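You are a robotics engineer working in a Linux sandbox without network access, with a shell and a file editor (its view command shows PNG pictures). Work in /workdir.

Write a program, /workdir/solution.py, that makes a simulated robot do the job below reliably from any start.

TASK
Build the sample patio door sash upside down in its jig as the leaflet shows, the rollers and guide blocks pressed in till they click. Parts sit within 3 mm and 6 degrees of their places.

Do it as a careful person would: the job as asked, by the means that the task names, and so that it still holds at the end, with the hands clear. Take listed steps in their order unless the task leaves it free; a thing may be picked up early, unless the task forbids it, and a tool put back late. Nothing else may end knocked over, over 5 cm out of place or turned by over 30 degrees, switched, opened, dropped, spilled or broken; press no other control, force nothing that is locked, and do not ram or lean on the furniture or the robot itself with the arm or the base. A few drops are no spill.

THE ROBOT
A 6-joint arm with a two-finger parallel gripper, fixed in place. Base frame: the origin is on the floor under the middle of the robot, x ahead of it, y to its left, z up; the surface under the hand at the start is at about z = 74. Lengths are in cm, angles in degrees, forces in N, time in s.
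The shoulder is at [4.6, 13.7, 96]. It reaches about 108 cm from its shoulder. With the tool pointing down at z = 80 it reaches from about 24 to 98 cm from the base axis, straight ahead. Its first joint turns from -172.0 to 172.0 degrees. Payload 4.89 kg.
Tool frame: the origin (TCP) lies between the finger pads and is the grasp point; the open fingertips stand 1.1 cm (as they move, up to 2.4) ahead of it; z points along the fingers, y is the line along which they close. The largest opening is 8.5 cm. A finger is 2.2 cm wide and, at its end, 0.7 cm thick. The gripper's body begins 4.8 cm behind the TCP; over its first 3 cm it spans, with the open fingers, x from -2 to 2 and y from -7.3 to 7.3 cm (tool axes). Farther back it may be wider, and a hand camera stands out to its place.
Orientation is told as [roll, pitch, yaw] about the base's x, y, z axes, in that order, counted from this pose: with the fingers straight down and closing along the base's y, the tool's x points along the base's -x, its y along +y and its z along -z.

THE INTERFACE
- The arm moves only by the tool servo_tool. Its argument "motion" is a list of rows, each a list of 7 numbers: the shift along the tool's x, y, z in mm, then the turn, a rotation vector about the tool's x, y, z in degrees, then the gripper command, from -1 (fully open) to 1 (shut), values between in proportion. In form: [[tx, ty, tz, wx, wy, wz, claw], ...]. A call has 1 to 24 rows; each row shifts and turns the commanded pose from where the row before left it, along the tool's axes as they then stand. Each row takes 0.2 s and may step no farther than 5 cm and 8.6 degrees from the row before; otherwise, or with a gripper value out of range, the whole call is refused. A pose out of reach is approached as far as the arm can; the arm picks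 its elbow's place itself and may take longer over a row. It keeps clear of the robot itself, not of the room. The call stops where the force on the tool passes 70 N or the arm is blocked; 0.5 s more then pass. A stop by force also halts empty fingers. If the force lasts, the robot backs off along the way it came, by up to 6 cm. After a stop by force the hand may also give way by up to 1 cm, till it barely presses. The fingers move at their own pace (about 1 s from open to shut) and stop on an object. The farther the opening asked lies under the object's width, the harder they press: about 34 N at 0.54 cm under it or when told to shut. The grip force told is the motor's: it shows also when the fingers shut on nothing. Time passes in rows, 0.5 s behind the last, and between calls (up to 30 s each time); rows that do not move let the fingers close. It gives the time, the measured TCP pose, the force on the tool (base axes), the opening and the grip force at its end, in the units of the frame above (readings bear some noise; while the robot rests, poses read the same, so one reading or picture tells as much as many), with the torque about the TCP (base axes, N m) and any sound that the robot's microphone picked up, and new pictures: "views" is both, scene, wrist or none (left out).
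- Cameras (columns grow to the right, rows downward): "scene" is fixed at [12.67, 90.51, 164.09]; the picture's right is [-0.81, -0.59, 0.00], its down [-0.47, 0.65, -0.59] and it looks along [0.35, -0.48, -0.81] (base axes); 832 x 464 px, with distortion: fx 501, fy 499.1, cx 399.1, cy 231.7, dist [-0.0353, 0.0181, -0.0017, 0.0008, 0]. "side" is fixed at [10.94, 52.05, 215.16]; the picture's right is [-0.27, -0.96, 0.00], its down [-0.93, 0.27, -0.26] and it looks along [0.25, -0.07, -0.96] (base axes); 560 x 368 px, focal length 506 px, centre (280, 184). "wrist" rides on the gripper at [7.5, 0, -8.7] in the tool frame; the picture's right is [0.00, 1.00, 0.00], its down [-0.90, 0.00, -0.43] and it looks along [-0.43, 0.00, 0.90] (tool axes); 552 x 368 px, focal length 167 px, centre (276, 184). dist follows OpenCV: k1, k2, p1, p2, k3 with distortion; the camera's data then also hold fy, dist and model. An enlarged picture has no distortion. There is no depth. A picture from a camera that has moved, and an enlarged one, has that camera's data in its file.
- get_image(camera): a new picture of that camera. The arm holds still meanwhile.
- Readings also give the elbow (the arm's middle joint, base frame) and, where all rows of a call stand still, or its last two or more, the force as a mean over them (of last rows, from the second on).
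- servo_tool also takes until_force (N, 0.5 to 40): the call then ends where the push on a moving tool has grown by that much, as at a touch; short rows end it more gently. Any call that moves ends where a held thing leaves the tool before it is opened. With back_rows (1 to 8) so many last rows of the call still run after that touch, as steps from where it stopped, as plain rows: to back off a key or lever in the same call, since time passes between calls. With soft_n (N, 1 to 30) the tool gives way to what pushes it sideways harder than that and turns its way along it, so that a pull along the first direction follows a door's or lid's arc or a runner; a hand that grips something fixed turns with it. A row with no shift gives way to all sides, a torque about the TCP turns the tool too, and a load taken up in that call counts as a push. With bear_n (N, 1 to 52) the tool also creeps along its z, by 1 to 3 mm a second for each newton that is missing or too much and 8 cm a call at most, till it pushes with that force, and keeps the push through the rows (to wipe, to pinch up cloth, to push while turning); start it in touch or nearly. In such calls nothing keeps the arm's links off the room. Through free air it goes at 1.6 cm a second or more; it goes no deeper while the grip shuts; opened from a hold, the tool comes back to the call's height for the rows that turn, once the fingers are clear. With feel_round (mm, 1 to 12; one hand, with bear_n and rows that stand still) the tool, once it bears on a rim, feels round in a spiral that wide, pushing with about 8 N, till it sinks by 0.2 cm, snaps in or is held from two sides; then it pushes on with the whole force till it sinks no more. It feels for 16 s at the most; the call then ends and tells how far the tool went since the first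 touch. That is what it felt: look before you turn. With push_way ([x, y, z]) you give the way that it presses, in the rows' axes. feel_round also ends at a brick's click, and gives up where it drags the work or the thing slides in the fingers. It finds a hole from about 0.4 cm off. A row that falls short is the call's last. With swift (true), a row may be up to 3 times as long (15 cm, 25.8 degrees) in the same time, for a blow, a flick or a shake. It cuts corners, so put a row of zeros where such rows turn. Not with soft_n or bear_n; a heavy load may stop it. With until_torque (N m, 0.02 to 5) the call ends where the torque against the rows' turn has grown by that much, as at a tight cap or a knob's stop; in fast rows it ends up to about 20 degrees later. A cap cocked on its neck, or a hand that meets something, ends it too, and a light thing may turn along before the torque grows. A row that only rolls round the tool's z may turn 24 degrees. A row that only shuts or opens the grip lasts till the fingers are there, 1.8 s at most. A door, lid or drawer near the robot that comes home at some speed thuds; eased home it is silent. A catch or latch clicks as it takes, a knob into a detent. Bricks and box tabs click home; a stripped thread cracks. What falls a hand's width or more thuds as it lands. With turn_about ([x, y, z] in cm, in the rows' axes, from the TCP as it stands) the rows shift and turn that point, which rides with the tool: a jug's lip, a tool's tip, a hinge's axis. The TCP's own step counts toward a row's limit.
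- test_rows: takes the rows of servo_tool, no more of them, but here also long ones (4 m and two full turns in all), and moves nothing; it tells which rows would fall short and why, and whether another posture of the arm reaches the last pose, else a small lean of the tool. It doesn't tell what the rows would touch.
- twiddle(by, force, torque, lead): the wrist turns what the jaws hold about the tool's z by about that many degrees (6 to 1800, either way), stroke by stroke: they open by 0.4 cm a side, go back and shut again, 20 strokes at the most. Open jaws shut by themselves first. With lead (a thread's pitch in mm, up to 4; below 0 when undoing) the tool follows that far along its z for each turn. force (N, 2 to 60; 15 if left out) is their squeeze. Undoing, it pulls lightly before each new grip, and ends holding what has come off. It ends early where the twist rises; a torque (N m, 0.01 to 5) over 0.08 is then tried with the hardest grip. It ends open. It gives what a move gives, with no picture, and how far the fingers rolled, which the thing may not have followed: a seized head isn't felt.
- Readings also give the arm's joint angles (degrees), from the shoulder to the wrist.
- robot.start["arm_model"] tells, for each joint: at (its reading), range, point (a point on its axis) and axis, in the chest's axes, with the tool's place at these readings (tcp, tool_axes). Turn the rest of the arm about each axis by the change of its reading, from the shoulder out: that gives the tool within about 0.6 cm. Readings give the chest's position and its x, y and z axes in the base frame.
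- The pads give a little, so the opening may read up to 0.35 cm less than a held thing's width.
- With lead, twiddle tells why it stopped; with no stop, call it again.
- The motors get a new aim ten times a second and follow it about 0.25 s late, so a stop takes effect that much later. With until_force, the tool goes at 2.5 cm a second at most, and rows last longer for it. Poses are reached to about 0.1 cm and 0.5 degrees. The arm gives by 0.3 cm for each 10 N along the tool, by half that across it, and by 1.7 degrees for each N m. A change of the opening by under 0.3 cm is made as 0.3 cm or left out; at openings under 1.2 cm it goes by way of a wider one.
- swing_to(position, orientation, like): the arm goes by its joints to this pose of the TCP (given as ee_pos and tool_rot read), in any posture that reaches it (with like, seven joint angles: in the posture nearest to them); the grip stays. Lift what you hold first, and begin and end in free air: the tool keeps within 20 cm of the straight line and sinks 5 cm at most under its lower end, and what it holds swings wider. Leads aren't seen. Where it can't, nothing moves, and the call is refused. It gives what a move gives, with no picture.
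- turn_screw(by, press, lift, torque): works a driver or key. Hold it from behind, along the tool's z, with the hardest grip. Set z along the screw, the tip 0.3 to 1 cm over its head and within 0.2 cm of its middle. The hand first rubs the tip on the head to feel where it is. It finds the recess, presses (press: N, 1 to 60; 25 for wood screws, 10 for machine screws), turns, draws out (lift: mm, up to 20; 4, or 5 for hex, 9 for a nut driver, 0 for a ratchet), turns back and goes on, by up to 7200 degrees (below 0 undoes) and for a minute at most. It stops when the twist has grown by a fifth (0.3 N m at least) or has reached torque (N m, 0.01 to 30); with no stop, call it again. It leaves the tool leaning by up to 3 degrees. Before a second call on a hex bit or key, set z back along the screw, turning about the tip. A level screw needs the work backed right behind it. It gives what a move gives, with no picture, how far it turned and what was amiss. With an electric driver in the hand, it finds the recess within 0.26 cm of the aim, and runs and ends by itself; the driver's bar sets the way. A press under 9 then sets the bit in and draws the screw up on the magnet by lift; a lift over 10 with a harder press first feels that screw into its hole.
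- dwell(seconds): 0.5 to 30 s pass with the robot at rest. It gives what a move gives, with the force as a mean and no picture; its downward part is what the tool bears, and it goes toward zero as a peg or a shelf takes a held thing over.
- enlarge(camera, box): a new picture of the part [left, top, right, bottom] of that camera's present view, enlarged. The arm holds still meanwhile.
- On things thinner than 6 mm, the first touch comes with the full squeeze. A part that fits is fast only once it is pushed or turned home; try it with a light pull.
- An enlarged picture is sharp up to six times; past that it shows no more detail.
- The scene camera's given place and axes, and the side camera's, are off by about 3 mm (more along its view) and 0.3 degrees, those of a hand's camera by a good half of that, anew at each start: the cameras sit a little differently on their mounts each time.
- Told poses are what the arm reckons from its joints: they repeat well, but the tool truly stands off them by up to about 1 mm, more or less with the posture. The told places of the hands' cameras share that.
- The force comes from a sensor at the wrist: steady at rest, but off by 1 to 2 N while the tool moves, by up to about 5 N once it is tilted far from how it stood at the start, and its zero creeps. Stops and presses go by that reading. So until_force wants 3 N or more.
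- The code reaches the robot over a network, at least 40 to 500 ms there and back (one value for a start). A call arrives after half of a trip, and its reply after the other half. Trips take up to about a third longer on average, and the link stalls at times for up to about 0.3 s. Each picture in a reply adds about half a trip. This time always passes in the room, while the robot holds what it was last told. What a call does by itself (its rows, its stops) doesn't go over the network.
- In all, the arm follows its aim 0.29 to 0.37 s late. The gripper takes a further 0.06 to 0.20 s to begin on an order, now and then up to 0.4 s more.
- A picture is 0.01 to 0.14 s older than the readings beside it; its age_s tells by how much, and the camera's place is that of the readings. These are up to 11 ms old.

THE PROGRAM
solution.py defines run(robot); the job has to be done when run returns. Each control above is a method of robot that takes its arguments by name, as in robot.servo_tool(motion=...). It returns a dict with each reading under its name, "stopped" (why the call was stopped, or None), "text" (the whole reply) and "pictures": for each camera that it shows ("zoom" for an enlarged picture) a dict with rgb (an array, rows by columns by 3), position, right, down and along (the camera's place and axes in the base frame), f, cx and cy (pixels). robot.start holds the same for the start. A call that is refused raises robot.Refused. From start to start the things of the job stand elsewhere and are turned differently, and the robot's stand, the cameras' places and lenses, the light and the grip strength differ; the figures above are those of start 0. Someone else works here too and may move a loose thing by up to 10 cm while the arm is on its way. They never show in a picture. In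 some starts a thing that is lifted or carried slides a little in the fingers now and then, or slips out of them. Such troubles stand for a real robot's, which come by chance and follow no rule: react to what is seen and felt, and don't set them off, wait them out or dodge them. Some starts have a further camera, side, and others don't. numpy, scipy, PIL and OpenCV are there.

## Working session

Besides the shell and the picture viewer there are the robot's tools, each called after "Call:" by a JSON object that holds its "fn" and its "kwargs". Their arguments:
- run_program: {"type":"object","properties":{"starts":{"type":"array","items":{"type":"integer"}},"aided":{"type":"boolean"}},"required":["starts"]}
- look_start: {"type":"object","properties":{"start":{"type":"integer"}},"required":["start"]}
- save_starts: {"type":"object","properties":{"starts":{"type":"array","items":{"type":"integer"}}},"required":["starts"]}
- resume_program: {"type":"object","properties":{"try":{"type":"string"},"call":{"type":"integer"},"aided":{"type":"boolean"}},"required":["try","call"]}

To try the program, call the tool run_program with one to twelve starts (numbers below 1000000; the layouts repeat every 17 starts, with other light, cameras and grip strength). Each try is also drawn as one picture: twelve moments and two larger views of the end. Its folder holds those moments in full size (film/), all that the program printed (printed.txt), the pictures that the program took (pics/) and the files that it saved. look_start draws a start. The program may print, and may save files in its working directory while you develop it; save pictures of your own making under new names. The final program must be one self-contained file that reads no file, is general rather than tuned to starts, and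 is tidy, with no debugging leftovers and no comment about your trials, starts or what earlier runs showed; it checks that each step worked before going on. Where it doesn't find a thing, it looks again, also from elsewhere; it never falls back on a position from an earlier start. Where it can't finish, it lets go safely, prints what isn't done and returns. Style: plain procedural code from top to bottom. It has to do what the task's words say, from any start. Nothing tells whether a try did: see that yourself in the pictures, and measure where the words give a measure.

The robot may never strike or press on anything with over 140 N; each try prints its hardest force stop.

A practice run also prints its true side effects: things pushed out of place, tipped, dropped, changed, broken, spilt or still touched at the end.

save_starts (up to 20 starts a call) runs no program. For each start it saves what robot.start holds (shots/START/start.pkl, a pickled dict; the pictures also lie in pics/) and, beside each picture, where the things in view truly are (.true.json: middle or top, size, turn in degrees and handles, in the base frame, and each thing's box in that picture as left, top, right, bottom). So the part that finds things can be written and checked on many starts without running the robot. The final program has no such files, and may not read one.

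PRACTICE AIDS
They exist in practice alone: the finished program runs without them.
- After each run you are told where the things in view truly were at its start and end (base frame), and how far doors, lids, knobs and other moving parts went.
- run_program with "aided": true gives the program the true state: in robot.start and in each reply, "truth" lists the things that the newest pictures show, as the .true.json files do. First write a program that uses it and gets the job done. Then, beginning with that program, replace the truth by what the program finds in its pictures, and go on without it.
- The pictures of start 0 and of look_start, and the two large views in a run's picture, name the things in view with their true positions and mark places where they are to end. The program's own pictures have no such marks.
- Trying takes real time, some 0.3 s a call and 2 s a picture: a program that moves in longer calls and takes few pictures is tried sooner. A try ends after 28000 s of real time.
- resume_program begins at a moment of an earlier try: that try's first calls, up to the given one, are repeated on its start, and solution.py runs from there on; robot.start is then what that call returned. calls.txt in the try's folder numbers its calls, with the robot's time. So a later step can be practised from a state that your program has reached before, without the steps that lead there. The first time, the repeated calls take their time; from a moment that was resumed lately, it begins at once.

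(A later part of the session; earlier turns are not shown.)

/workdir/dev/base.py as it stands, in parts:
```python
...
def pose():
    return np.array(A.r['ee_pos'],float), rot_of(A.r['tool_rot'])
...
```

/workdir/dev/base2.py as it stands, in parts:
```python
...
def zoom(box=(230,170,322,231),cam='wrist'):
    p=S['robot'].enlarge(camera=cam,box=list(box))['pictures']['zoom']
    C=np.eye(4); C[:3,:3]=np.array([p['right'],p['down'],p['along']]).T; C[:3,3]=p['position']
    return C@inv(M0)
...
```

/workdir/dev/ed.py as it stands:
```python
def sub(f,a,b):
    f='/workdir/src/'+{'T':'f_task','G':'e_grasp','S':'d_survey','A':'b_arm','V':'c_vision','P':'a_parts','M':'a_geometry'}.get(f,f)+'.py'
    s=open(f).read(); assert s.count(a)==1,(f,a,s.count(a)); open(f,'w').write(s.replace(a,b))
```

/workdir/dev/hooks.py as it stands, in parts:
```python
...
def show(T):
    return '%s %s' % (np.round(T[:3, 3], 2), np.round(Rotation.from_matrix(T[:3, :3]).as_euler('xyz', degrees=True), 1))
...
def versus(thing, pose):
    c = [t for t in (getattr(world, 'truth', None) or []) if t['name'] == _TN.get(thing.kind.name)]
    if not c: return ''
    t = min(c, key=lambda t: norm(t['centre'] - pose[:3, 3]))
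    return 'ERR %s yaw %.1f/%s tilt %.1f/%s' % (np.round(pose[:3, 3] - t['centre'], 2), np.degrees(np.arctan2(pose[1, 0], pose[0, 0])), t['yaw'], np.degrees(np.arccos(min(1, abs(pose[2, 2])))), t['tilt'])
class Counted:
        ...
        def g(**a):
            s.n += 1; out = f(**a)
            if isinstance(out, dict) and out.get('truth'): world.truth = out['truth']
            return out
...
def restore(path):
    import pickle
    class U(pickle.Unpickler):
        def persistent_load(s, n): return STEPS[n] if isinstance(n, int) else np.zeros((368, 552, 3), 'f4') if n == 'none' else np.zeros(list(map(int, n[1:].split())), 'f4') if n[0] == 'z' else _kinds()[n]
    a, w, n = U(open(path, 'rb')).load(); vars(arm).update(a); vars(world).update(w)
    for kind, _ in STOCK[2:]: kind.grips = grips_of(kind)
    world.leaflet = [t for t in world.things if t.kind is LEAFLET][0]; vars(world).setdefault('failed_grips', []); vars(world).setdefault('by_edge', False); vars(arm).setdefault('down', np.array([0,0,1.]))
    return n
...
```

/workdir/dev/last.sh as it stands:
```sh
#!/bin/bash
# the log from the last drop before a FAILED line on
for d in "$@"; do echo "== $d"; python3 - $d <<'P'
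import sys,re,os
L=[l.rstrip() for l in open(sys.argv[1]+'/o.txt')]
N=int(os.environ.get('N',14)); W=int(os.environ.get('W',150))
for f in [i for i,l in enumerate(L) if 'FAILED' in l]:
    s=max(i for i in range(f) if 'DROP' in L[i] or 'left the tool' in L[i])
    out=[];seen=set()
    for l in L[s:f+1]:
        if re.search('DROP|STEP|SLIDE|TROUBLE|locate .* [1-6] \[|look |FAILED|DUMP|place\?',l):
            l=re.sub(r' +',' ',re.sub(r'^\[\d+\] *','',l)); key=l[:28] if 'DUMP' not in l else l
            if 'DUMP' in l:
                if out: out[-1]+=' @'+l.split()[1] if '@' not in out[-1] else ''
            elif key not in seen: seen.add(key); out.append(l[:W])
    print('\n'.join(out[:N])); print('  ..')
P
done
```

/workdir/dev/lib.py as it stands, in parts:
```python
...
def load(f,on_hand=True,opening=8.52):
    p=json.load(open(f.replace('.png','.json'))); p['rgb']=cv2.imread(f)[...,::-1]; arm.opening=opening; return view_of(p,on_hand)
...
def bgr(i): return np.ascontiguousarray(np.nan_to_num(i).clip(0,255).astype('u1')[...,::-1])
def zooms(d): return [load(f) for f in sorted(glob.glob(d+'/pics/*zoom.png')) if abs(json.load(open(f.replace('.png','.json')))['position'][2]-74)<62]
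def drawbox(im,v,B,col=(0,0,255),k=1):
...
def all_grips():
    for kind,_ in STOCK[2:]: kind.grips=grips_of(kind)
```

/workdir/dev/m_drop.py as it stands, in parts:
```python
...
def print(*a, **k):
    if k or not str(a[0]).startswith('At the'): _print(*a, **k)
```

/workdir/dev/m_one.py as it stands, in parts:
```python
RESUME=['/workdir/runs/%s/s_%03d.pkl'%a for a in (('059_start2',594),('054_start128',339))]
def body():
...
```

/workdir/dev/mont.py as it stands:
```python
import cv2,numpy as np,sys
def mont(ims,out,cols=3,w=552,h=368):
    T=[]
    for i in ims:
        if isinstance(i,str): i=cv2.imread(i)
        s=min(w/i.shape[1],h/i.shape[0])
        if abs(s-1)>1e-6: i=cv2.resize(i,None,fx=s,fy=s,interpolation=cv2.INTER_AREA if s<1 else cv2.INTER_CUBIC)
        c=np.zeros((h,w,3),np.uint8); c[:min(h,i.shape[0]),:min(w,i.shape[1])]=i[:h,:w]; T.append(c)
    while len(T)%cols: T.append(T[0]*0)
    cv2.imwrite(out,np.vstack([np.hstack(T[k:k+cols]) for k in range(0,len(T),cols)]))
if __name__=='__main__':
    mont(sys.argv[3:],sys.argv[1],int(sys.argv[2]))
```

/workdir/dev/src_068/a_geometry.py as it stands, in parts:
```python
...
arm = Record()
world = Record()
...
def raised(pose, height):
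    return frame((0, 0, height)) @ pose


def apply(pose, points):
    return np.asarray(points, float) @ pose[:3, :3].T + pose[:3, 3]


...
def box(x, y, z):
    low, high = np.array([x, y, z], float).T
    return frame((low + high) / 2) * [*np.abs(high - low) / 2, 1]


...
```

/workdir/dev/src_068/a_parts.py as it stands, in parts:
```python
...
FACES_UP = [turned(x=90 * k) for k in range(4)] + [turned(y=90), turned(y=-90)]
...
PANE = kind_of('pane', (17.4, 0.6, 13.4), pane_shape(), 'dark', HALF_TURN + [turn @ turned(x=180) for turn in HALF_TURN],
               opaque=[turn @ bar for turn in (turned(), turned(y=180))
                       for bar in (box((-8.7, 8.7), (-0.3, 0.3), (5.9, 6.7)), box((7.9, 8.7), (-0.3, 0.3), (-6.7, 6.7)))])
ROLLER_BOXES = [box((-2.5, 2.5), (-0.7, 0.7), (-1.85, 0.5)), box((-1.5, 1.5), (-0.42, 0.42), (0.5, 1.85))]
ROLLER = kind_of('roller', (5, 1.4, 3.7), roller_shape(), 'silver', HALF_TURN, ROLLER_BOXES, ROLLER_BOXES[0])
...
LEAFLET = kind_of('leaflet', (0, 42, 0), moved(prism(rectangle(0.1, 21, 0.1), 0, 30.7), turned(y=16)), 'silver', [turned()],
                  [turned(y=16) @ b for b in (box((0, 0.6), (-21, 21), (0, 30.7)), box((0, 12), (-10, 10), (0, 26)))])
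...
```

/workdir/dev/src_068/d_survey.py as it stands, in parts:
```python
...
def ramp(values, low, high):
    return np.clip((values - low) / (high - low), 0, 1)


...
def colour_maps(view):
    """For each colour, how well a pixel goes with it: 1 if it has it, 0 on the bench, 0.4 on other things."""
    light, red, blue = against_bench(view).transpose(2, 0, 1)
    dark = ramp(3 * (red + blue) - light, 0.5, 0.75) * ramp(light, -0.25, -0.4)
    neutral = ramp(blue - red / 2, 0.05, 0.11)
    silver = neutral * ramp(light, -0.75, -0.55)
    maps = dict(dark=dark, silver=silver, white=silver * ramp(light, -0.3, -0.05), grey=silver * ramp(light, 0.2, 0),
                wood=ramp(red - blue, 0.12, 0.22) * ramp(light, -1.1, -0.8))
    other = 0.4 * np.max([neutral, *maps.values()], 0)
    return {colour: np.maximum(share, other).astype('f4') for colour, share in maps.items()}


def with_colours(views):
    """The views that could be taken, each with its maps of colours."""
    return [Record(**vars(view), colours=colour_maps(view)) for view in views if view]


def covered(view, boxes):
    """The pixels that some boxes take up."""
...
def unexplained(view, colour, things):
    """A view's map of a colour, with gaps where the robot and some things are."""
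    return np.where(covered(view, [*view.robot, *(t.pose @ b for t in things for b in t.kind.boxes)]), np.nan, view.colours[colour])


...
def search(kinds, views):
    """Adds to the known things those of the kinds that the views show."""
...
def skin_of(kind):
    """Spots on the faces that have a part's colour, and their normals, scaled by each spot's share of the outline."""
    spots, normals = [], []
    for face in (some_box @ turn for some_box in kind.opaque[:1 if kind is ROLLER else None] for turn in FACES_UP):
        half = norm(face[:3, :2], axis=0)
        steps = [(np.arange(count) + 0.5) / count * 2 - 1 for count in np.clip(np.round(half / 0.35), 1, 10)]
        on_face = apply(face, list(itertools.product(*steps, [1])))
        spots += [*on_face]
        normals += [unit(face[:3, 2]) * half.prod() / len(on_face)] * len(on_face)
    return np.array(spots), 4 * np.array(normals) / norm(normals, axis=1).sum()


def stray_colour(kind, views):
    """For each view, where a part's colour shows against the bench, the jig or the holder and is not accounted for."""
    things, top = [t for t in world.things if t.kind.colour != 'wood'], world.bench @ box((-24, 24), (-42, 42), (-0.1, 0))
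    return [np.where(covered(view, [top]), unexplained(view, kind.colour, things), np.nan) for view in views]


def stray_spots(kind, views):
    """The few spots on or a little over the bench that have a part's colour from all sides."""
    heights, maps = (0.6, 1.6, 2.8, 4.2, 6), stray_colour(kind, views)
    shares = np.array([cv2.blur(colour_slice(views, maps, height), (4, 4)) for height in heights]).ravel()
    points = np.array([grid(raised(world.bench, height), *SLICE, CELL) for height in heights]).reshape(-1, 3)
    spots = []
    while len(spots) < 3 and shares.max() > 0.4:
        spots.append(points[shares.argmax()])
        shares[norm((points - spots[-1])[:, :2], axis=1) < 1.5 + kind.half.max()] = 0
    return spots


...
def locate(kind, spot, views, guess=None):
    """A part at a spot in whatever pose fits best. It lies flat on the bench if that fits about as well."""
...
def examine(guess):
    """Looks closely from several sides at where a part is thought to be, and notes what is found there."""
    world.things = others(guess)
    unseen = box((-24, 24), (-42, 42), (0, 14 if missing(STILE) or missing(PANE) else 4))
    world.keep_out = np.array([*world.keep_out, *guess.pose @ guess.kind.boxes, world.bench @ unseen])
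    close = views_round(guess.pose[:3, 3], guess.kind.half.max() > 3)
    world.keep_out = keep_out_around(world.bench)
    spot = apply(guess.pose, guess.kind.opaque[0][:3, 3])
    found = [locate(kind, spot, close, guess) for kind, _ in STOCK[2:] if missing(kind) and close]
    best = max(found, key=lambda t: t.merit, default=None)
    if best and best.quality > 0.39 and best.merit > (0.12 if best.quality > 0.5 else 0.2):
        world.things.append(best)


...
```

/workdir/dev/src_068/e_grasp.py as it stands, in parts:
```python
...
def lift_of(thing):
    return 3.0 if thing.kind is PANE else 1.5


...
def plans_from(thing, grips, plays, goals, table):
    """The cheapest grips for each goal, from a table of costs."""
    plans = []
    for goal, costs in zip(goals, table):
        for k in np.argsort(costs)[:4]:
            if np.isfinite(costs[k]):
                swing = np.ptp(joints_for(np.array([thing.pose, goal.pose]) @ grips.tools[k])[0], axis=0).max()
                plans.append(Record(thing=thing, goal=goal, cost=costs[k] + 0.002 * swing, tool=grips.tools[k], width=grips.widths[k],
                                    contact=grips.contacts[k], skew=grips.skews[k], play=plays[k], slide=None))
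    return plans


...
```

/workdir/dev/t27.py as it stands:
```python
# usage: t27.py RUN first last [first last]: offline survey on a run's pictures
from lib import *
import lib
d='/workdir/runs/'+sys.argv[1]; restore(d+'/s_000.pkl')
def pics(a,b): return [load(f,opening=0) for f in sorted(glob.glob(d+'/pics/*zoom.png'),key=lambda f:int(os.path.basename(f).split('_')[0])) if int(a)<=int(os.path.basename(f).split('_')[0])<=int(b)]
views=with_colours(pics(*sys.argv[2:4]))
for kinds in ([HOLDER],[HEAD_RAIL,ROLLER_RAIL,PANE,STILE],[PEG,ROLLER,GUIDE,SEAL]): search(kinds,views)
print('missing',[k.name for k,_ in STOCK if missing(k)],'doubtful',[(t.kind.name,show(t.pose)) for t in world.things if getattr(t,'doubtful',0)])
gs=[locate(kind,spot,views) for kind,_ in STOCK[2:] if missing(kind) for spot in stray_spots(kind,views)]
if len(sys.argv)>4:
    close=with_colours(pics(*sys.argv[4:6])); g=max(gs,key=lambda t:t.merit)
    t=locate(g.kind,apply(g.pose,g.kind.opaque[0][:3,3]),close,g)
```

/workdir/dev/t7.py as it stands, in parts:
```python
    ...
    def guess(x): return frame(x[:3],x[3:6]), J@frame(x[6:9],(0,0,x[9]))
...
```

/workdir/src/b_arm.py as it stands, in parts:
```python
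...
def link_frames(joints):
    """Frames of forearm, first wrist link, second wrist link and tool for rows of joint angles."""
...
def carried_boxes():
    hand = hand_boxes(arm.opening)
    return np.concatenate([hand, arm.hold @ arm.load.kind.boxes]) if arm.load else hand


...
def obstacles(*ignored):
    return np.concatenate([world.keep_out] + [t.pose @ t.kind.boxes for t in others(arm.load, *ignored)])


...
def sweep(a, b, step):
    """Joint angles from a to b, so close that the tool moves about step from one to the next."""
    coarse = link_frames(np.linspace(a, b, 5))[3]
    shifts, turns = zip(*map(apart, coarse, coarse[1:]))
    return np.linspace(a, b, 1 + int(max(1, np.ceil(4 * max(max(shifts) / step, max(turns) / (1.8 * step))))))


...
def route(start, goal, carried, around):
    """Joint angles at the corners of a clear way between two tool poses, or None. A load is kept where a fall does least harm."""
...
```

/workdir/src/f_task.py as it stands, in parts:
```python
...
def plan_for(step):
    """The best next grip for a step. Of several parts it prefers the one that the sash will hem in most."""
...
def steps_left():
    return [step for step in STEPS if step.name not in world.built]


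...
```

```bash
cd /workdir/dev; cat > t31.py <<'E'
from lib import *
import re
all_grips(); import lib; lib.grips_of=lambda k:k.grips
for run in sys.argv[2:]:
    for n,tag in re.findall(r'DUMP (\d+) (.*)',open(f'/workdir/runs/{run}/o.txt').read()):
        if 'upset' in tag: continue
        restore(f'/workdir/runs/{run}/s_{int(n):03d}.pkl')
        if world.upset or not steps_left(): continue
        step=steps_left()[0]
        if step.kind.name!=sys.argv[1]: continue
        plan=plan_for(step)
        t=plan.thing; arm.load=t; arm.hold=inv(plan.tool); arm.opening=plan.width
        c=route(raised(t.pose,lift_of(t))@plan.tool, raised(plan.goal.pose,plan.goal.rise)@plan.tool, carried_boxes(), obstacles())
        print(run,n,'jig',world.jig.pose[:2,3].round(),'cost %.1f'%plan.cost,[len(sweep(a,b,3))-1 for a,b in zip(c,c[1:])])
        for j in c: T=link_frames(j)[3][0]; print('    ',T[:3,3].round(),'z',T[:3,2].round(1),j.round())
E
python3 t31.py "dust seal" 054_start117 054_start118 054_start119 054_start120;  python3 t31.py "roller" 054_start117 054_start118
```

```text
054_start117 357 jig [78. 33.] cost 5.6 [9, 5, 51, 3]
     [91. 28. 79.] z [ 0.   0.3 -1. ] [  6.  66.  40. 108.  75.  97.]
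     [89.  9. 93.] z [ 0.   0.3 -1. ] [-8. 51. 48. 97. 75. 84.]
     [ 89.   9. 108.] z [ 0.   0.3 -1. ] [-8. 53. 23. 74. 75. 84.]
     [ 72.  33. 102.] z [ 0.3 -0.  -1. ] [  17.   27.   79.  121.   95. -162.]
     [ 78.  33. 100.] z [ 0.3 -0.  -1. ] [  16.   35.   69.  119.   94. -164.]
054_start117 362 jig [78. 33.] cost 30.2 [9, 3]
     [91. 28. 78.] z [ 0.   0.3 -1. ] [  5.  66.  41. 109.  75.  96.]
     [82.  6. 81.] z [ 0.1  0.2 -1. ] [-10.  44.  81. 130.  76. 110.]
     [85.  1. 78.] z [ 0.1  0.2 -1. ] [-14.  50.  75. 129.  76. 107.]
054_start117 367 jig [78. 33.] cost 5.9 [7, 18, 11, 3]
     [91. 28. 79.] z [ 0.   0.3 -1. ] [  6.  66.  40. 108.  75. -83.]
     [89.  9. 81.] z [ 0.   0.3 -1. ] [ -8.  57.  55. 110.  75. -97.]
     [ 89.   9. 102.] z [ 0.3 -0.  -1. ] [ -3.  41.  58. 114.  89.  -3.]
     [ 72.  33. 102.] z [ 0.3 -0.  -1. ] [ 17.  27.  79. 121.  95.  18.]
     [ 78.  33. 100.] z [ 0.3 -0.  -1. ] [ 16.  35.  69. 119.  94.  16.]
054_start118 327 jig [64. 38.] cost 2.6 [8, 9, 2]
     [68. 10. 79.] z [-0.  0. -1.] [  -3.   34.  102.  136.   90. -113.]
     [ 65.  15. 101.] z [ 0.  0. -1.] [   1.   16.   91.  107.   90. -109.]
     [ 64.  38. 105.] z [ 0.  0. -1.] [ 22.  26.  71.  97.  90. -68.]
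     [ 64.  38. 100.] z [-0.  0. -1.] [ 22.  27.  77. 104.  90. -68.]
054_start119 346 jig [58. 42.] cost 3.8 [7, 7, 9, 3]
     [43.  4. 79.] z [ 0.1 -0.2 -1. ] [  -6.   11.  147.  166.  103. -124.]
     [48. 19. 84.] z [ 0.1 -0.2 -1. ] [  16.   12.  128.  144.  105. -101.]
     [ 48.  19. 102.] z [-0.  -0.3 -1. ] [ 15.  -0. 109. 105. 104. -74.]
     [ 53.  43. 102.] z [-0.  -0.3 -1. ] [ 35.  25.  76.  93. 102. -54.]
     [ 59.  43. 100.] z [-0.  -0.3 -1. ] [ 33.  32.  69.  92. 103. -57.]
054_start120 341 jig [58. 47.] cost 6.7 [11, 3, 9, 3]
     [78. 18. 79.] z [ 0.1 -0.3 -1. ] [  8.  47.  77. 126. 105. -94.]
     [52. 24. 93.] z [-0.  -0.3 -1. ] [ 19.  13. 107. 115. 104. -70.]
     [ 52.  24. 102.] z [-0.  -0.3 -1. ] [ 19.   9.  99. 103. 104. -70.]
     [ 52.  48. 102.] z [-0.  -0.3 -1. ] [ 39.  30.  68.  89. 102. -50.]
     [ 58.  48. 100.] z [-0.  -0.3 -1. ] [ 36.  37.  60.  88. 102. -53.]
054_start117 226 jig [78. 33.] cost 13.2 [33, 5, 10]
     [91.  8. 78.] z [-0. -0. -1.] [ -3.  63.  48. 110.  90. 165.]
     [77.  3. 87.] z [ 0.7 -0.  -0.7] [-11.  35. 114. 194.  83.  -7.]
     [ 77.   3. 100.] z [ 0.7 -0.  -0.7] [-11.  21. 110. 175.  83.  -7.]
     [77. 27. 99.] z [ 1. -0. -0.] [ 16.  51. 100. 240. 107.  -0.]
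054_start117 256 jig [78. 33.] cost 14.6 [4, 27, 2]
     [68.  9. 78.] z [ 0.7 -0.1 -0.7] [ -1.  45. 123. 212.  98.   8.]
     [68.  9. 87.] z [ 0.7 -0.1 -0.7] [ -1.  31. 125. 200.  98.   8.]
     [65.  8. 83.] z [ 0.4  0.6 -0.7] [-23.  28. 123. 159.  45. 100.]
     [65.  8. 78.] z [ 0.4  0.6 -0.7] [-23.  35. 123. 166.  45. 100.]
054_start117 277 jig [78. 33.] cost 2.2 [4, 12, 4]
     [66. 10. 81.] z [ 0. -0. -1.] [ -3.  30. 105. 135.  90.  27.]
     [66. 10. 90.] z [ 0. -0. -1.] [ -3.  22. 101. 123.  90.  27.]
     [ 71.  34. 107.] z [ 0. -0. -1.] [ 17.  34.  57.  91.  90. 108.]
     [ 79.  38. 102.] z [ 0. -0. -1.] [ 18.  48.  40.  88.  90. 109.]
054_start118 216 jig [64. 38.] cost 13.1 [1, 19, 9, 1, 3]
     [50. 13. 78.] z [-0. -0. -1.] [ -1.  20. 130. 150.  90.  80.]
     [50. 13. 80.] z [ 0. -0. -1.] [ -1.  17. 129. 146.  90.  80.]
     [56. 32. 83.] z [ 0.7  0.  -0.7] [ 28.  35. 127. 204. 109.  20.]
     [ 56.  32. 100.] z [ 1.  0. -0.] [ 32.  41. 123. 254. 122.  -0.]
     [ 56.  32. 100.] z [ 1.  0. -0.] [ 32.  41. 123. 254. 122.  -0.]
     [62. 32. 99.] z [ 1.  0. -0.] [ 28.  45. 116. 251. 118.  -0.]
054_start118 245 jig [64. 38.] cost 13.3 [13, 3, 11, 3]
     [62.  5. 78.] z [-0. -0. -1.] [ -9.  29. 113. 142.  90.  41.]
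     [56. 19. 92.] z [ 0.7  0.  -0.7] [ 10.  15. 139. 198.  97.   7.]
     [ 56.  19. 100.] z [ 0.7  0.  -0.7] [ 10.   1. 134. 180.  97.   7.]
     [ 56.  43. 100.] z [1. 0. 0.] [ 44.  46. 107. 243. 134.  -0.]
     [62. 43. 99.] z [ 1.  0. -0.] [ 39.  50. 101. 241. 129.  -0.]
```

```bash
cd /workdir; python3 - <<'E'
exec(open('/workdir/dev/ed.py').read())
sub('G','np.argsort(costs)[:4]','np.argsort(costs)[:6]')
sub('G','0.002 * swing','0.006 * swing')
E
N=7 W=190 dev/last.sh runs/067_start15 runs/067_start17 runs/067_start45 runs/067_start6 2>/dev/null; grep -n -A14 "SLIDE" runs/067_start17/o.txt | head -34 | cut -c1-200
```

```text
== runs/067_start15
DROP pane [ 73.08 34.87 100.19] [-0.2 0.4 88.9]
TROUBLE the pane slipped out of the fingers @180
locate pane 5 [71.84 34.78 76.69] [ 74.6 5.6 108.7] cover 0.86 q 0.62 1067 merit 0.54 ERR [ 0.04 -0.02 -0.01] yaw 108.7/-71.0 tilt 74.7/75 @207
STEP pane roller rail 6.08 pick [63.41 24.1 77.68] [-180. 0. -89.7] place [78.49 3.01 77.68] [-180. 0. -120.] 2.60 0.00 False
look roller rail [63.43 24.08 76.19] [ 0. 0. 90.3] [63. 39.] 0.79 129 shift [0.03 0.02] ERR [ 0.03 -0.02 -0.01] yaw 90.3/-90.0 tilt 0.0/0
look roller rail [78.51 3.07 76.19] [ 0. 0. 59.9] [66. 32.] 0.82 127 shift [0.07 0.09] ERR [ 0.01 -0.03 -0.01] yaw 59.9/-120.0 tilt 0.0/0 @227
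STEP pane corner peg 7.05 pick [60.04 37.77 76.93] [-180. -0. -173.3] place [66.58 59.03 76.93] [-180. 0. -180.] 1.60 0 False
  ..
== runs/067_start17
DROP pane [51.75 50.68 99.69] [-1.8 0.1 90.1]
TROUBLE the pane slipped out of the fingers @233
locate pane 5 [50.45 51.13 75.5 ] [-101.5 0.1 90. ] cover 0.93 q 0.55 885 merit 0.51 ERR [ 0.05 -0.07 -0.1 ] yaw 90.0/-90.0 tilt 78.5/79 @260
STEP pane roller rail 6.33 pick [42.26 39.04 77.38] [-180. 0. -91.2] place [62.56 11. 77.38] [-180. 0. -150.] 2.60 0.00 False
look roller rail [42.25 39.04 76.19] [ 0. 0. 88.8] [54. 29.] 0.72 129 shift [0.01 0.04] ERR [-0.05 -0.06 -0.01] yaw 88.8/-91.0 tilt 0.0/0
look roller rail [62.5 10.97 76.19] [ 0. 0. 29.8] [55. 27.] 0.72 131 shift [0.07 0.19] ERR [-0. -0.03 -0.01] yaw 29.8/-150.0 tilt 0.0/0 @279
SLIDE [50.45 51.13 75.5 ] [-101.5 0.1 90. ] [-4.87 0. 0. ] -0.11
  ..
== runs/067_start45
DROP corner peg [61.88 73.48 86.98] [ 0. -0. 122.8]
TROUBLE the corner peg slipped out of the fingers @292
STEP pane corner peg 21.18 pick [59.48 71.91 77.52] [180. 0. -86.8] place [57.57 44.08 77.52] [-180. 0. -135.] 5.00 45 False
look corner peg [59.54 70.38 74.78] [ 90. 0. 138.1] [43.] 0.66 120 shift [0.04 0.14] ERR [ 0.04 -0.02 -0.02] yaw 138.1/138.0 tilt 90.0/90
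TROUBLE the fingers did not get hold of the corner peg @320
locate pane 5 [66.71 63.34 76.65] [-77.2 7.1 28.1] cover 1.15 q 0.63 1021 merit 0.73 ERR [ 0.01 -0.06 -0.05] yaw 28.1/-152.0 tilt 77.3/102 @347
STEP pane corner peg 13.69 pick [59.16 69.9 76.62] [-180. -0. -61.3] place [56.89 43.67 76.62] [-180. 0. -120.] 4.00 30 False
  ..
== runs/067_start6
DROP pane [58.65 45.14 99.08] [-0.2 0. 91.9]
TROUBLE the pane slipped out of the fingers @181
in place? pane [0.02 0.02 2.01] [ 0.03 -0.14 -0.02] 0.30 306 ERR [-0.12 -1.24 -5.4 ] yaw 89.7/-89.0 tilt 0.1/42 @202
TROUBLE no pane was found @202
in place? pane [ 0.03 -0.03 0.82] [ 0.28 -0.34 -0.14] 0.30 288 ERR [-0.11 -1.28 -6.6 ] yaw 89.6/-89.0 tilt 0.4/42 @223
in place? pane [0.01 0.01 2.04] [ 0.15 -0.08 -0.02] 0.29 306 ERR [-0.13 -1.25 -5.38] yaw 89.7/-89.0 tilt 0.2/42 @244
in place? pane [-0. -0.02 2.03] [ 0.54 -0.13 -0.01] 0.31 314 ERR [-0.14 -1.27 -5.38] yaw 89.7/-89.0 tilt 0.6/42 @265
  ..
316:[72] SLIDE [50.45 51.13 75.5 ] [-101.5    0.1   90. ] [-4.87  0.    0.  ] -0.11
317-[72]   servo 1  [0.08 0.11] t553.8 [62.56, 11.05, 83.35] [0.0, 0.0, 30.1] F[0.1, -0.7, 0.8] w0.0  
318-[73]   servo 24  [0.23 0.29] t559.9 [46.02, 45.49, 95.77] [-3.7, 3.2, 179.6] F[-0.2, -0.6, 0.1] w0.0  
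319-[73]   servo 2  [0.17 0.37] t561.1 [47.6, 47.2, 92.66] [-3.8, 3.2, 179.5] F[-0.1, -0.9, 0.5] w0.0  
320-[73]   servo 4 {'until_force': 12} [0.25 0.37] t566.9 [51.32, 51.52, 81.84] [-3.8, 3.2, 179.5] F[-0.1, -1.1, 1.2] w0.0  
321-[73]   servo 23 {'until_force': 4} [0.36 0.75] t568.8 [51.42, 51.57, 81.17] [-3.9, 3.8, 179.4] F[-0.5, -0.7, 0.6] w0.0 stopped in row 6: the force on the tool changed by as much as was asked; the 
322-[73]   servo 10 {'bear_n': 6, 'until_force': 20} [0.37 0.67] t571.5 [46.46, 51.59, 80.92] [-3.8, 3.7, 179.4] F[0.8, -1.9, 3.5] w0.0  
323-[73]   servo 7  [0.08 0.48] t573.7 [46.51, 51.6, 92.86] [-4.0, 3.4, 179.7] F[-0.7, -1.3, -0.2] w0.0  
324-[73]   servo 3  [0.08 0.46] t575.0 [46.51, 51.6, 92.86] [-4.0, 3.3, 179.5] F[-0.5, -1.8, 0.0] w0.0  
325-[73]   servo 3  [0.09 0.14] t576.5 [46.52, 51.6, 92.86] [-4.0, 3.3, 179.5] F[-0.3, -1.2, -0.2] w0.0  
326-[73] look pane [43.51 51.11 74.29] [-90.    0.   89.9] [2.] 0.31 152 shift [0.16 1.47] ERR [-6.89 -0.09 -1.31] yaw 89.9/-90.0 tilt 90.0/79
327-[73] TROUBLE the pane is not where it was
328-[73] DUMP 290 pane upset
329-[73]   servo 3  [0.13 0.14] t578.0 [46.6, 51.62, 97.97] [-4.0, 3.3, 179.5] F[-0.1, -0.7, 0.1] w0.0  
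330-[73]   servo 24  [0.22 0.48] t583.6 [50.08, 74.56, 110.23] [-4.8, -20.8, 8.4] F[0.3, -1.4, -0.2] w0.0  
--
350:[85] SLIDE [50.44 51.14 75.54] [-101.8   -0.    89.9] [-4.86  0.    0.  ] -0.11
351-[85]   servo 1  [0.15 0.47] t626.6 [65.44, 40.85, 95.02] [26.5, 18.2, 4.4] F[-0.5, -1.2, -0.1] w0.0  
352-[85]   servo 24  [0.07 0.37] t632.2 [46.59, 45.55, 87.03] [-4.2, 1.5, 173.2] F[0.0, -1.0, 0.4] w0.0  
353-[85]   servo 2  [0.07 0.35] t633.4 [45.82, 45.5, 86.9] [-3.8, 3.0, 180.0] F[0.5, -0.6, 0.2] w0.0  
354-[85]   servo 4 {'until_force': 12} [0.05 0.32] t638.1 [51.07, 51.51, 81.84] [-3.8, 3.0, 179.9] F[0.1, -0.3, -0.1] w0.0  
355-[85]   servo 23 {'until_force': 4} [0.12 0.12] t640.0 [51.17, 51.52, 81.26] [-3.8, 3.4, 179.9] F[0.0, -0.7, -0.3] w0.0 stopped in row 6: the force on the tool changed by as much as was asked; the 
356-[85]   servo 10 {'bear_n': 6, 'until_force': 20} [0.51 0.26] t642.7 [46.25, 51.5, 80.77] [-3.6, 3.1, 179.9] F[0.5, -0.9, 0.1] w0.0  
357-[85]   servo 7  [0.06 0.1 ] t644.9 [46.22, 51.48, 92.82] [-3.7, 3.1, 179.9] F[0.0, -1.1, 0.1] w0.0  
358-[85]   servo 3  [0.05 0.1 ] t646.2 [46.22, 51.48, 92.8] [-3.6, 3.0, 179.9] F[-0.2, -0.7, 0.0] w0.0  
359-[85]   servo 3  [0.05 0.16] t647.7 [46.23, 51.47, 92.82] [-3.6, 3.0, 179.9] F[-0.5, -1.1, 0.2] w0.0  
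360-[85] look pane [44.02 51.15 74.29] [-90.   -0.   87.9] [-19.] 0.19 175 shift [0.06 0.59] ERR [-6.38 -0.05 -1.31] yaw 87.9/-90.0 tilt 90.0/79
361-[85] TROUBLE the pane is not where it was
362-[85] DUMP 329 pane upset
363-[85]   servo 3  [0.11 0.14] t649.2 [46.21, 51.53, 97.97] [-3.6, 3.0, 179.9] F[-0.1, -1.1, -0.3] w0.0  
364-[85]   servo 24  [0.11 0.31] t654.8 [41.73, 76.26, 112.02] [-8.9, -29.9, 9.6] F[0.2, -0.7, 0.3] w0.0  
--
386:[97] SLIDE [50.43 51.15 75.51] [101.9  -0.1 -90.1] [-4.85  0.    0.  ] -0.10
387-[97]   servo 1  [0.12 0.3 ] t696.9 [65.33, 40.85, 94.97] [26.3, 17.8, 4.3] F[-0.7, -0.8, -0.7] w0.0  
```

```bash
cd /workdir; python3 - <<'E'
exec(open('/workdir/dev/ed.py').read())
sub('S','''    other = 0.4 * np.max([neutral, *maps.values()], 0)
    return {colour: np.maximum(share, other).astype('f4') for colour, share in maps.items()}
''','''    other = 0.4 * np.max([neutral, *maps.values()], 0)
    glass = ramp(-red - 0.3 * blue, 0.05, 0.1) * ramp(light, -0.9, -0.7)
    return dict(glass=glass.astype('f4'), **{colour: np.maximum(share, other).astype('f4') for colour, share in maps.items()})
''')
sub('S','''    """Spots on the faces that have a part's colour, and their normals, scaled by each spot's share of the outline."""
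    spots, normals = [], []
    for face in (some_box @ turn for some_box in kind.opaque[:1 if kind is ROLLER else None] for turn in FACES_UP):
''','''    """Spots on the faces that have a part's colour, and their normals, scaled by each spot's share of the outline."""
    spots, normals = [], []
    boxes = [GLASS] if kind is PANE else [kind.bulk] if kind is ROLLER else kind.boxes
    for face in (some_box @ turn for some_box in boxes for turn in FACES_UP):
''')
sub('S','''    return [np.where(covered(view, [top]), unexplained(view, kind.colour, things), np.nan) for view in views]
''','''    colour = 'glass' if kind is PANE else kind.colour
    return [np.where(covered(view, [top]), unexplained(view, colour, things), np.nan) for view in views]
''')
sub('S','''    spot = apply(guess.pose, guess.kind.opaque[0][:3, 3])
''','''    spot = apply(guess.pose, guess.kind.boxes[0][:3, 3])
''')
sub('P','''ROLLER_BOXES = [''','''GLASS = box((-7.9, 7.9), (-0.05, 0.05), (-5.9, 5.9))
ROLLER_BOXES = [''')
E
cd dev; python3 t27.py 068_start131 176 191 194 202 | grep -v "cand "; grep -l "DROP pane\|pane slipped" ../runs/*/o.txt | tr '\n' ' '
```

```text
missing ['pane'] doubtful []
   locate pane 8 [59.38 59.39 74.62] [90.1  3.7 91.7] cover 1.36 q 0.66 1001 merit 0.90 
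   locate pane 8 [59.38 59.39 74.62] [-89.9   3.7  91.7] cover 1.36 q 0.66 1001 merit 0.90 
   locate pane 8 [59.38 59.39 74.62] [-90.1  -3.7 -88.3] cover 1.36 q 0.66 1001 merit 0.90 
   locate pane 5 [59.39 59.37 74.67] [90.3  3.  91.7] cover 1.70 q 0.63 938 merit 1.07 
../runs/036_start59/o.txt ../runs/036_start60/o.txt ../runs/036_start61/o.txt ../runs/036_start62/o.txt ../runs/036_start63/o.txt ../runs/036_start64/o.txt ../runs/036_start65/o.txt ../runs/036_start66/o.txt ../runs/043_start0/o.txt ../runs/043_start1/o.txt ../runs/043_start2/o.txt ../runs/043_start3/o.txt ../runs/043_start4/o.txt ../runs/043_start5/o.txt ../runs/043_start6/o.txt ../runs/043_start7/o.txt ../runs/043_start8/o.txt ../runs/043_start9/o.txt ../runs/054_start121/o.txt ../runs/059_start1/o.txt ../runs/059_start8/o.txt ../runs/067_start14/o.txt ../runs/067_start15/o.txt ../runs/067_start16/o.txt ../runs/067_start17/o.txt ../runs/067_start20/o.txt ../runs/067_start45/o.txt ../runs/067_start6/o.txt 
```

```bash
cd /workdir/dev; cat > t32.py <<'E'
# offline pane finding after each pane slip
from lib import *
import lib,re
all_grips(); lib.grips_of=lambda k:k.grips
for run in sys.argv[1:]:
    d='/workdir/runs/'+run; L=open(d+'/o.txt').read().split('\n')
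    for i,l in enumerate(L):
        if 'TROUBLE the pane slipped' not in l: continue
        n=[int(m.group(1)) for m in (re.search(r'DUMP (\d+)',x) for x in L[i:i+3]) if m][0]
        j=[k for k in range(i,len(L)) if 'DUMP' in L[k] and int(re.search(r'DUMP (\d+)',L[k]).group(1))>n]
        if not j: continue
        try: restore(d+'/s_%03d.pkl'%int(re.search(r'DUMP (\d+)',L[j[0]]).group(1)))
        except Exception as e: print(run,e); continue
        world.things=[t for t in world.things if t.kind is not PANE]
        fs=sorted(glob.glob(d+'/pics/*zoom.png'),key=lambda f:int(os.path.basename(f).split('_')[0]))
        S=[]
        for f in fs:
            p=json.load(open(f.replace('.png','.json')))
            if int(os.path.basename(f).split('_')[0])>n and p['f']<295 and 111<p['position'][2]<135: S.append(f)
            elif S and len(S)<6: S=[]
            if len(S)==8: break
        views=with_colours([load(f,opening=0) for f in S])
        lib.note=lambda *a:None
        gs=[locate(PANE,spot,views) for spot in stray_spots(PANE,views)]
        print(run,n,len(views),[('%s q%.2f m%.2f %s'%(show(g.pose),g.quality,g.merit,versus(g,g.pose))) for g in sorted(gs,key=lambda g:-g.merit)[:1]],[round(float(g.merit),2) for g in gs])
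E
(OMP_NUM_THREADS=1 python3 t32.py 043_start{0,1,2,3,4,5,6,7,8,9} & OMP_NUM_THREADS=1 python3 t32.py 054_start121 059_start1 059_start8 067_start{14,15,16,17,20,45,6} 036_start6{0,1,2,3}; wait) 2>&1 | cut -c1-210
```

```text
043_start0 161 8 ['[47.3  67.28 74.29] [ 90.    0.  -93.5] q0.62 m0.73 ERR [ 0.2   0.08 -0.01] yaw -93.5/-94.0 tilt 90.0/90'] [0.73, 0.73, 0.73]
043_start1 153 8 ['[46.1  71.99 74.3 ] [90.   0.  88.8] q0.63 m0.74 ERR [-0.   -0.11 -0.  ] yaw 88.8/-91.0 tilt 90.0/90'] [0.74, 0.74]
043_start2 146 8 ['[65.8  62.75 76.5 ] [ 90.2 -14.4   3.8] q0.69 m0.68 ERR [-0.    0.15 -0.1 ] yaw 3.8/4.0 tilt 89.8/88'] [0.68, 0.68]
043_start3 148 8 ['[60.76 56.66 74.24] [90.   0.  92.5] q0.68 m0.80 ERR [ 0.06  0.06 -0.06] yaw 92.5/-87.0 tilt 90.0/90'] [0.8, 0.8]
043_start4 146 8 ['[55.8  67.04 74.31] [-90.    0.   92.6] q0.63 m0.73 ERR [0.   0.14 0.01] yaw 92.6/-87.0 tilt 90.0/90'] [0.73, 0.73, 0.73]
043_start5 153 8 ['[72.05 88.16 80.49] [17.2 -0.  -0.2] q0.36 m0.02 ERR [38.75  4.76 80.19] yaw -0.2/-89.0 tilt 17.2/90'] [0.02, 0.02, 0.02]
043_start6 149 8 ['[59.64 47.94 84.56] [179.   14.   91.2] q0.38 m0.06 ERR [2.14 2.14 1.46] yaw 91.2/-170.0 tilt 14.1/90'] [0.06, 0.0]
043_start7 145 8 [] []
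043_start8 148 8 ['[78.99 58.67 76.68] [110.7  -1.1  85.7] q0.71 m0.76 ERR [-0.01  0.07 -0.02] yaw 85.7/-94.0 tilt 69.3/110'] [0.76, 0.76]
043_start9 146 8 ['[56.07 55.96 77.32] [85.7 18.4 80. ] q0.65 m0.68 ERR [0.07 0.06 0.02] yaw 80.0/-100.0 tilt 85.9/94'] [0.68, 0.68, 0.68]
054_start121 173 8 ['[57.39 61.49 80.68] [180.    0.  -73.2] q0.35 m0.02 ERR [-0.71  4.99 -0.02] yaw -73.2/-80.0 tilt 0.0/0'] [0.02]
054_start121 200 8 [] []
059_start1 326 8 ['[60.02 44.46 83.88] [-44.5 -84.6 -42. ] q0.42 m0.10 ERR [ 1.52 -1.34 -2.02] yaw -42.0/3.0 tilt 86.2/90'] [0.1]
059_start8 439 8 ['[64.5  62.15 74.28] [  90.     0.  -100.5] q0.65 m0.77 ERR [-0.1   0.05 -0.02] yaw -100.5/-101.0 tilt 90.0/90'] [0.77, 0.77, 0.77]
067_start14 151 8 ['[49.78 58.7  74.24] [ 90.    0.  -86.5] q0.59 m0.70 ERR [-0.02 -0.   -0.06] yaw -86.5/-87.0 tilt 90.0/90'] [0.7, 0.7, 0.7]
067_start15 180 8 ['[71.82 34.76 76.76] [105.4  -5.5 -71.3] q0.63 m0.73 ERR [ 0.02 -0.04  0.06] yaw -71.3/-71.0 tilt 74.7/75'] [0.73, 0.73, 0.73]
067_start16 334 8 ['[63.21 62.37 76.05] [73.9  0.6 90.2] q0.68 m0.70 ERR [ 0.11  0.07 -0.05] yaw 90.2/-90.0 tilt 73.9/74'] [0.7, 0.7, 0.7]
067_start17 233 8 ['[50.39 51.14 75.56] [-102.4    0.2   89.7] q0.59 m0.63 ERR [-0.01 -0.06 -0.04] yaw 89.7/-90.0 tilt 77.6/79'] [0.63, 0.63, 0.63]
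067_start20 148 8 ['[62.35 52.63 74.63] [-86.5  -1.  -85.3] q0.68 m0.82 ERR [ 0.05 -0.07 -0.07] yaw -85.3/-85.0 tilt 86.5/93'] [0.82, 0.82]
067_start45 211 8 ['[66.29 63.36 76.63] [-77.4   7.2  30.1] q0.67 m0.74 ERR [-0.01 -0.04  0.03] yaw 30.1/-150.0 tilt 77.5/102'] [0.74, 0.74, 0.02]
067_start6 181 8 ['[68.91 42.18 82.69] [ 77.4 -90.    0. ] q0.29 m0.01 ERR [10.21 -1.52 -8.61] yaw 77.4/-89.0 tilt 90.0/42'] [0.01]
036_start60 152 8 ['[70.04 38.52 76.59] [ 66.7   0.1 -98.6] q0.67 m0.62 ERR [ 0.24 -0.08 -0.21] yaw -98.6/-98.0 tilt 66.7/68'] [0.62, 0.62]
036_start61 148 8 ['[72.78 38.38 77.63] [99.5  6.6 55. ] q0.65 m0.56 ERR [ 0.18 -0.22 -0.17] yaw 55.0/-125.0 tilt 80.6/82'] [0.56, 0.56]
036_start62 172 8 ['[70.9  63.29 75.49] [77.9  0.6 19.6] q0.68 m0.79 ERR [ 0.1   0.09 -0.11] yaw 19.6/-160.0 tilt 77.9/79'] [0.79, 0.79, 0.79]
036_start63 147 8 [] []
```

```bash
cd /workdir; python3 - <<'E'
exec(open('/workdir/dev/ed.py').read())
sub('S','''    """For each view, where a part's colour shows against the bench, the jig or the holder and is not accounted for."""
    things, top = [t for t in world.things if t.kind.colour != 'wood'], world.bench @ box((-24, 24), (-42, 42), (-0.1, 0))
    colour = 'glass' if kind is PANE else kind.colour
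    return [np.where(covered(view, [top]), unexplained(view, colour, things), np.nan) for view in views]
''','''    """For each view, where a part's colour shows over the bench and is not accounted for. The pane is told by its glass."""
    things = [t for t in world.things if t.kind.colour != 'wood' and not (kind is PANE and t.kind is LEAFLET)]
    room = world.bench @ box((-24, 24), (-42, 42), (-0.1, 25 if kind is PANE else 0))
    colour = 'glass' if kind is PANE else kind.colour
    return [np.where(covered(view, [room]), unexplained(view, colour, things), np.nan) for view in views]
''')
sub('S','''    heights, maps = (0.6, 1.6, 2.8, 4.2, 6), stray_colour(kind, views)
''','''    heights, maps = (0.6, 3, 6, 10, 15) if kind is PANE else (0.6, 1.6, 2.8, 4.2, 6), stray_colour(kind, views)
''')
E
cd dev; (OMP_NUM_THREADS=1 python3 t32.py 043_start{0,1,2,3,4,5,6,7,8,9} & OMP_NUM_THREADS=1 python3 t32.py 054_start121 059_start1 059_start8 067_start{14,15,16,17,20,45,6} 036_start6{0,1,2,3}; wait) 2>&1 | sed 's/ERR/E/; s/yaw.*tilt//' | cut -c1-170
```

```text
043_start0 161 8 ['[47.3  67.28 74.29] [ 90.    0.  -93.5] q0.62 m0.73 E [ 0.2   0.08 -0.01]  90.0/90'] [0.73, 0.73, 0.73]
043_start1 153 8 ['[46.1  71.99 74.3 ] [90.   0.  88.8] q0.63 m0.74 E [-0.   -0.11 -0.  ]  90.0/90'] [0.74, 0.74, 0.2]
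043_start2 146 8 ['[65.8  62.75 76.5 ] [  89.8   14.4 -176.2] q0.69 m0.69 E [-0.    0.15 -0.1 ]  89.8/88'] [0.69, 0.69, 0.69]
043_start3 148 8 ['[60.76 56.66 74.24] [ 90.    0.  -87.5] q0.68 m0.80 E [ 0.06  0.06 -0.06]  90.0/90'] [0.8, 0.8, 0.21]
043_start4 146 8 ['[55.8  67.04 74.31] [-90.    0.   92.6] q0.63 m0.73 E [0.   0.14 0.01]  90.0/90'] [0.73, 0.73, 0.26]
043_start5 153 8 ['[89.88 98.94 74.25] [-90.    0.  -85.5] q0.30 m0.21 E [56.58 15.54 73.95]  90.0/90'] [0.2, 0.21, 0.08]
043_start6 149 8 ['[72.49 92.02 79.62] [145.3   5.6 -87. ] q0.33 m0.18 E [14.99 46.22 -3.48]  35.1/90'] [0.18, 0.0, 0.0]
043_start7 145 8 ['[71.56 75.61 80.66] [ 180.     0.  -179.9] q0.28 m0.08 E [12.16 32.81 -0.84]  0.0/0'] [0.0, 0.04, 0.08]
043_start8 148 8 ['[78.99 58.67 76.68] [ 69.3   1.1 -94.3] q0.71 m0.76 E [-0.01  0.07 -0.02]  69.3/110'] [0.76, 0.76, 0.0]
043_start9 146 8 ['[56.07 55.96 77.32] [ -85.7  -18.4 -100. ] q0.65 m0.68 E [0.07 0.06 0.02]  85.9/94'] [0.68, 0.68, 0.0]
054_start121 173 8 ['[77.94 82.59 77.64] [ 97.6  21.4 -92.9] q0.33 m0.17 E [19.84 26.09 -3.06]  82.9/0'] [0.17, 0.04, 0.05]
054_start121 200 8 ['[77.94 82.59 77.64] [ 97.6  21.4 -92.9] q0.33 m0.17 E [19.14 25.79  2.24]  82.9/81'] [0.17, 0.04, 0.05]
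059_start1 326 8 ['[74.61 97.63 75.79] [-98.4  -3.8  93.5] q0.35 m0.24 E [ 16.11  51.83 -10.11]  81.6/90'] [0.24, 0.23, 0.0]
059_start8 439 8 ['[64.5  62.15 74.28] [  90.     0.  -100.5] q0.65 m0.77 E [-0.1   0.05 -0.02]  90.0/90'] [0.77, 0.77, 0.77]
067_start14 151 8 ['[49.78 58.7  74.24] [90.  -0.  93.5] q0.59 m0.70 E [-0.02 -0.   -0.06]  90.0/90'] [0.7, 0.7, 0.25]
067_start15 180 8 ['[71.82 34.76 76.77] [105.4  -5.5 -71.3] q0.63 m0.73 E [ 0.02 -0.04  0.07]  74.7/75'] [0.73, 0.21, 0.0]
067_start16 334 8 ['[63.21 62.37 76.05] [-106.1    0.6   90.2] q0.68 m0.70 E [ 0.11  0.07 -0.05]  73.9/74'] [0.7, 0.7, 0.24]
067_start17 233 8 ['[50.39 51.14 75.56] [-102.4    0.2   89.7] q0.59 m0.63 E [-0.01 -0.06 -0.04]  77.6/79'] [0.63, 0.0, 0.07]
067_start20 148 8 ['[62.35 52.63 74.63] [-86.5  -1.  -85.3] q0.68 m0.82 E [ 0.05 -0.07 -0.07]  86.5/93'] [0.82, 0.82, 0.19]
067_start45 211 8 ['[66.29 63.36 76.63] [-77.4   7.2  30.1] q0.67 m0.74 E [-0.01 -0.04  0.03]  77.5/102'] [0.74, 0.74, 0.23]
067_start6 181 8 ['[73.37 92.65 77.57] [100.8  15.2 -89.7] q0.35 m0.19 E [ 14.67  48.95 -13.73]  79.6/42'] [0.19, 0.0, 0.0]
036_start60 152 8 ['[70.04 38.52 76.59] [ 66.7   0.1 -98.6] q0.67 m0.63 E [ 0.24 -0.08 -0.21]  66.7/68'] [0.63, 0.2, 0.2]
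036_start61 148 8 ['[72.78 38.38 77.63] [ -99.5   -6.6 -125. ] q0.65 m0.57 E [ 0.18 -0.22 -0.17]  80.6/82'] [0.57, 0.21, 0.0]
036_start62 172 8 ['[70.9  63.29 75.49] [-102.1    0.6   19.6] q0.68 m0.80 E [ 0.1   0.09 -0.11]  77.9/79'] [0.8, 0.8, 0.8]
036_start63 147 8 ['[81.56 46.11 80.44] [-163.8    0.    87.6] q0.73 m0.85 E [0.16 0.11 0.04]  16.2/17'] [0.85, 0.16, 0.0]
```

```bash
cd /workdir; ls; wc -l src/*.py; ls dev | head -100
```

```text
dev
pics
runs
shots
solution.py
src
start0
   145 src/a_geometry.py
    88 src/a_parts.py
   277 src/b_arm.py
   176 src/c_vision.py
   513 src/d_survey.py
   241 src/e_grasp.py
   593 src/f_task.py
  2033 total
_a.png
base.py
base2.py
bench0.py
build.py
ed.py
ev.sh
final_037.py
fitlib.py
hooks.py
last.sh
lib.py
m_a.py
m_b.py
m_c.py
m_cal.py
m_common.py
m_d.py
m_drop.py
m_drop1.py
m_one.py
m_pane0.py
m_res.py
m_side.py
m_survey.py
mkdump.py
mont.py
ortho.py
pic.py
rep.sh
seeall.py
seeat.py
solution_053.py
solution_068.py
src_028
src_031
src_037
src_041
src_042
src_050
src_053
src_058
src_066
src_068
t1.py
t10.py
t11.py
t12.py
t13.py
t14.py
t15.py
t16.py
t17.py
t18.py
t19.py
t2.py
t20.py
t21.py
t22.py
t23.py
t24.py
t25.py
t26.py
t27.py
t28.py
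t29.py
t3.py
t30.py
t31.py
t32.py
t4.py
t5.py
t6.py
t7.py
t8.py
t9.py
```

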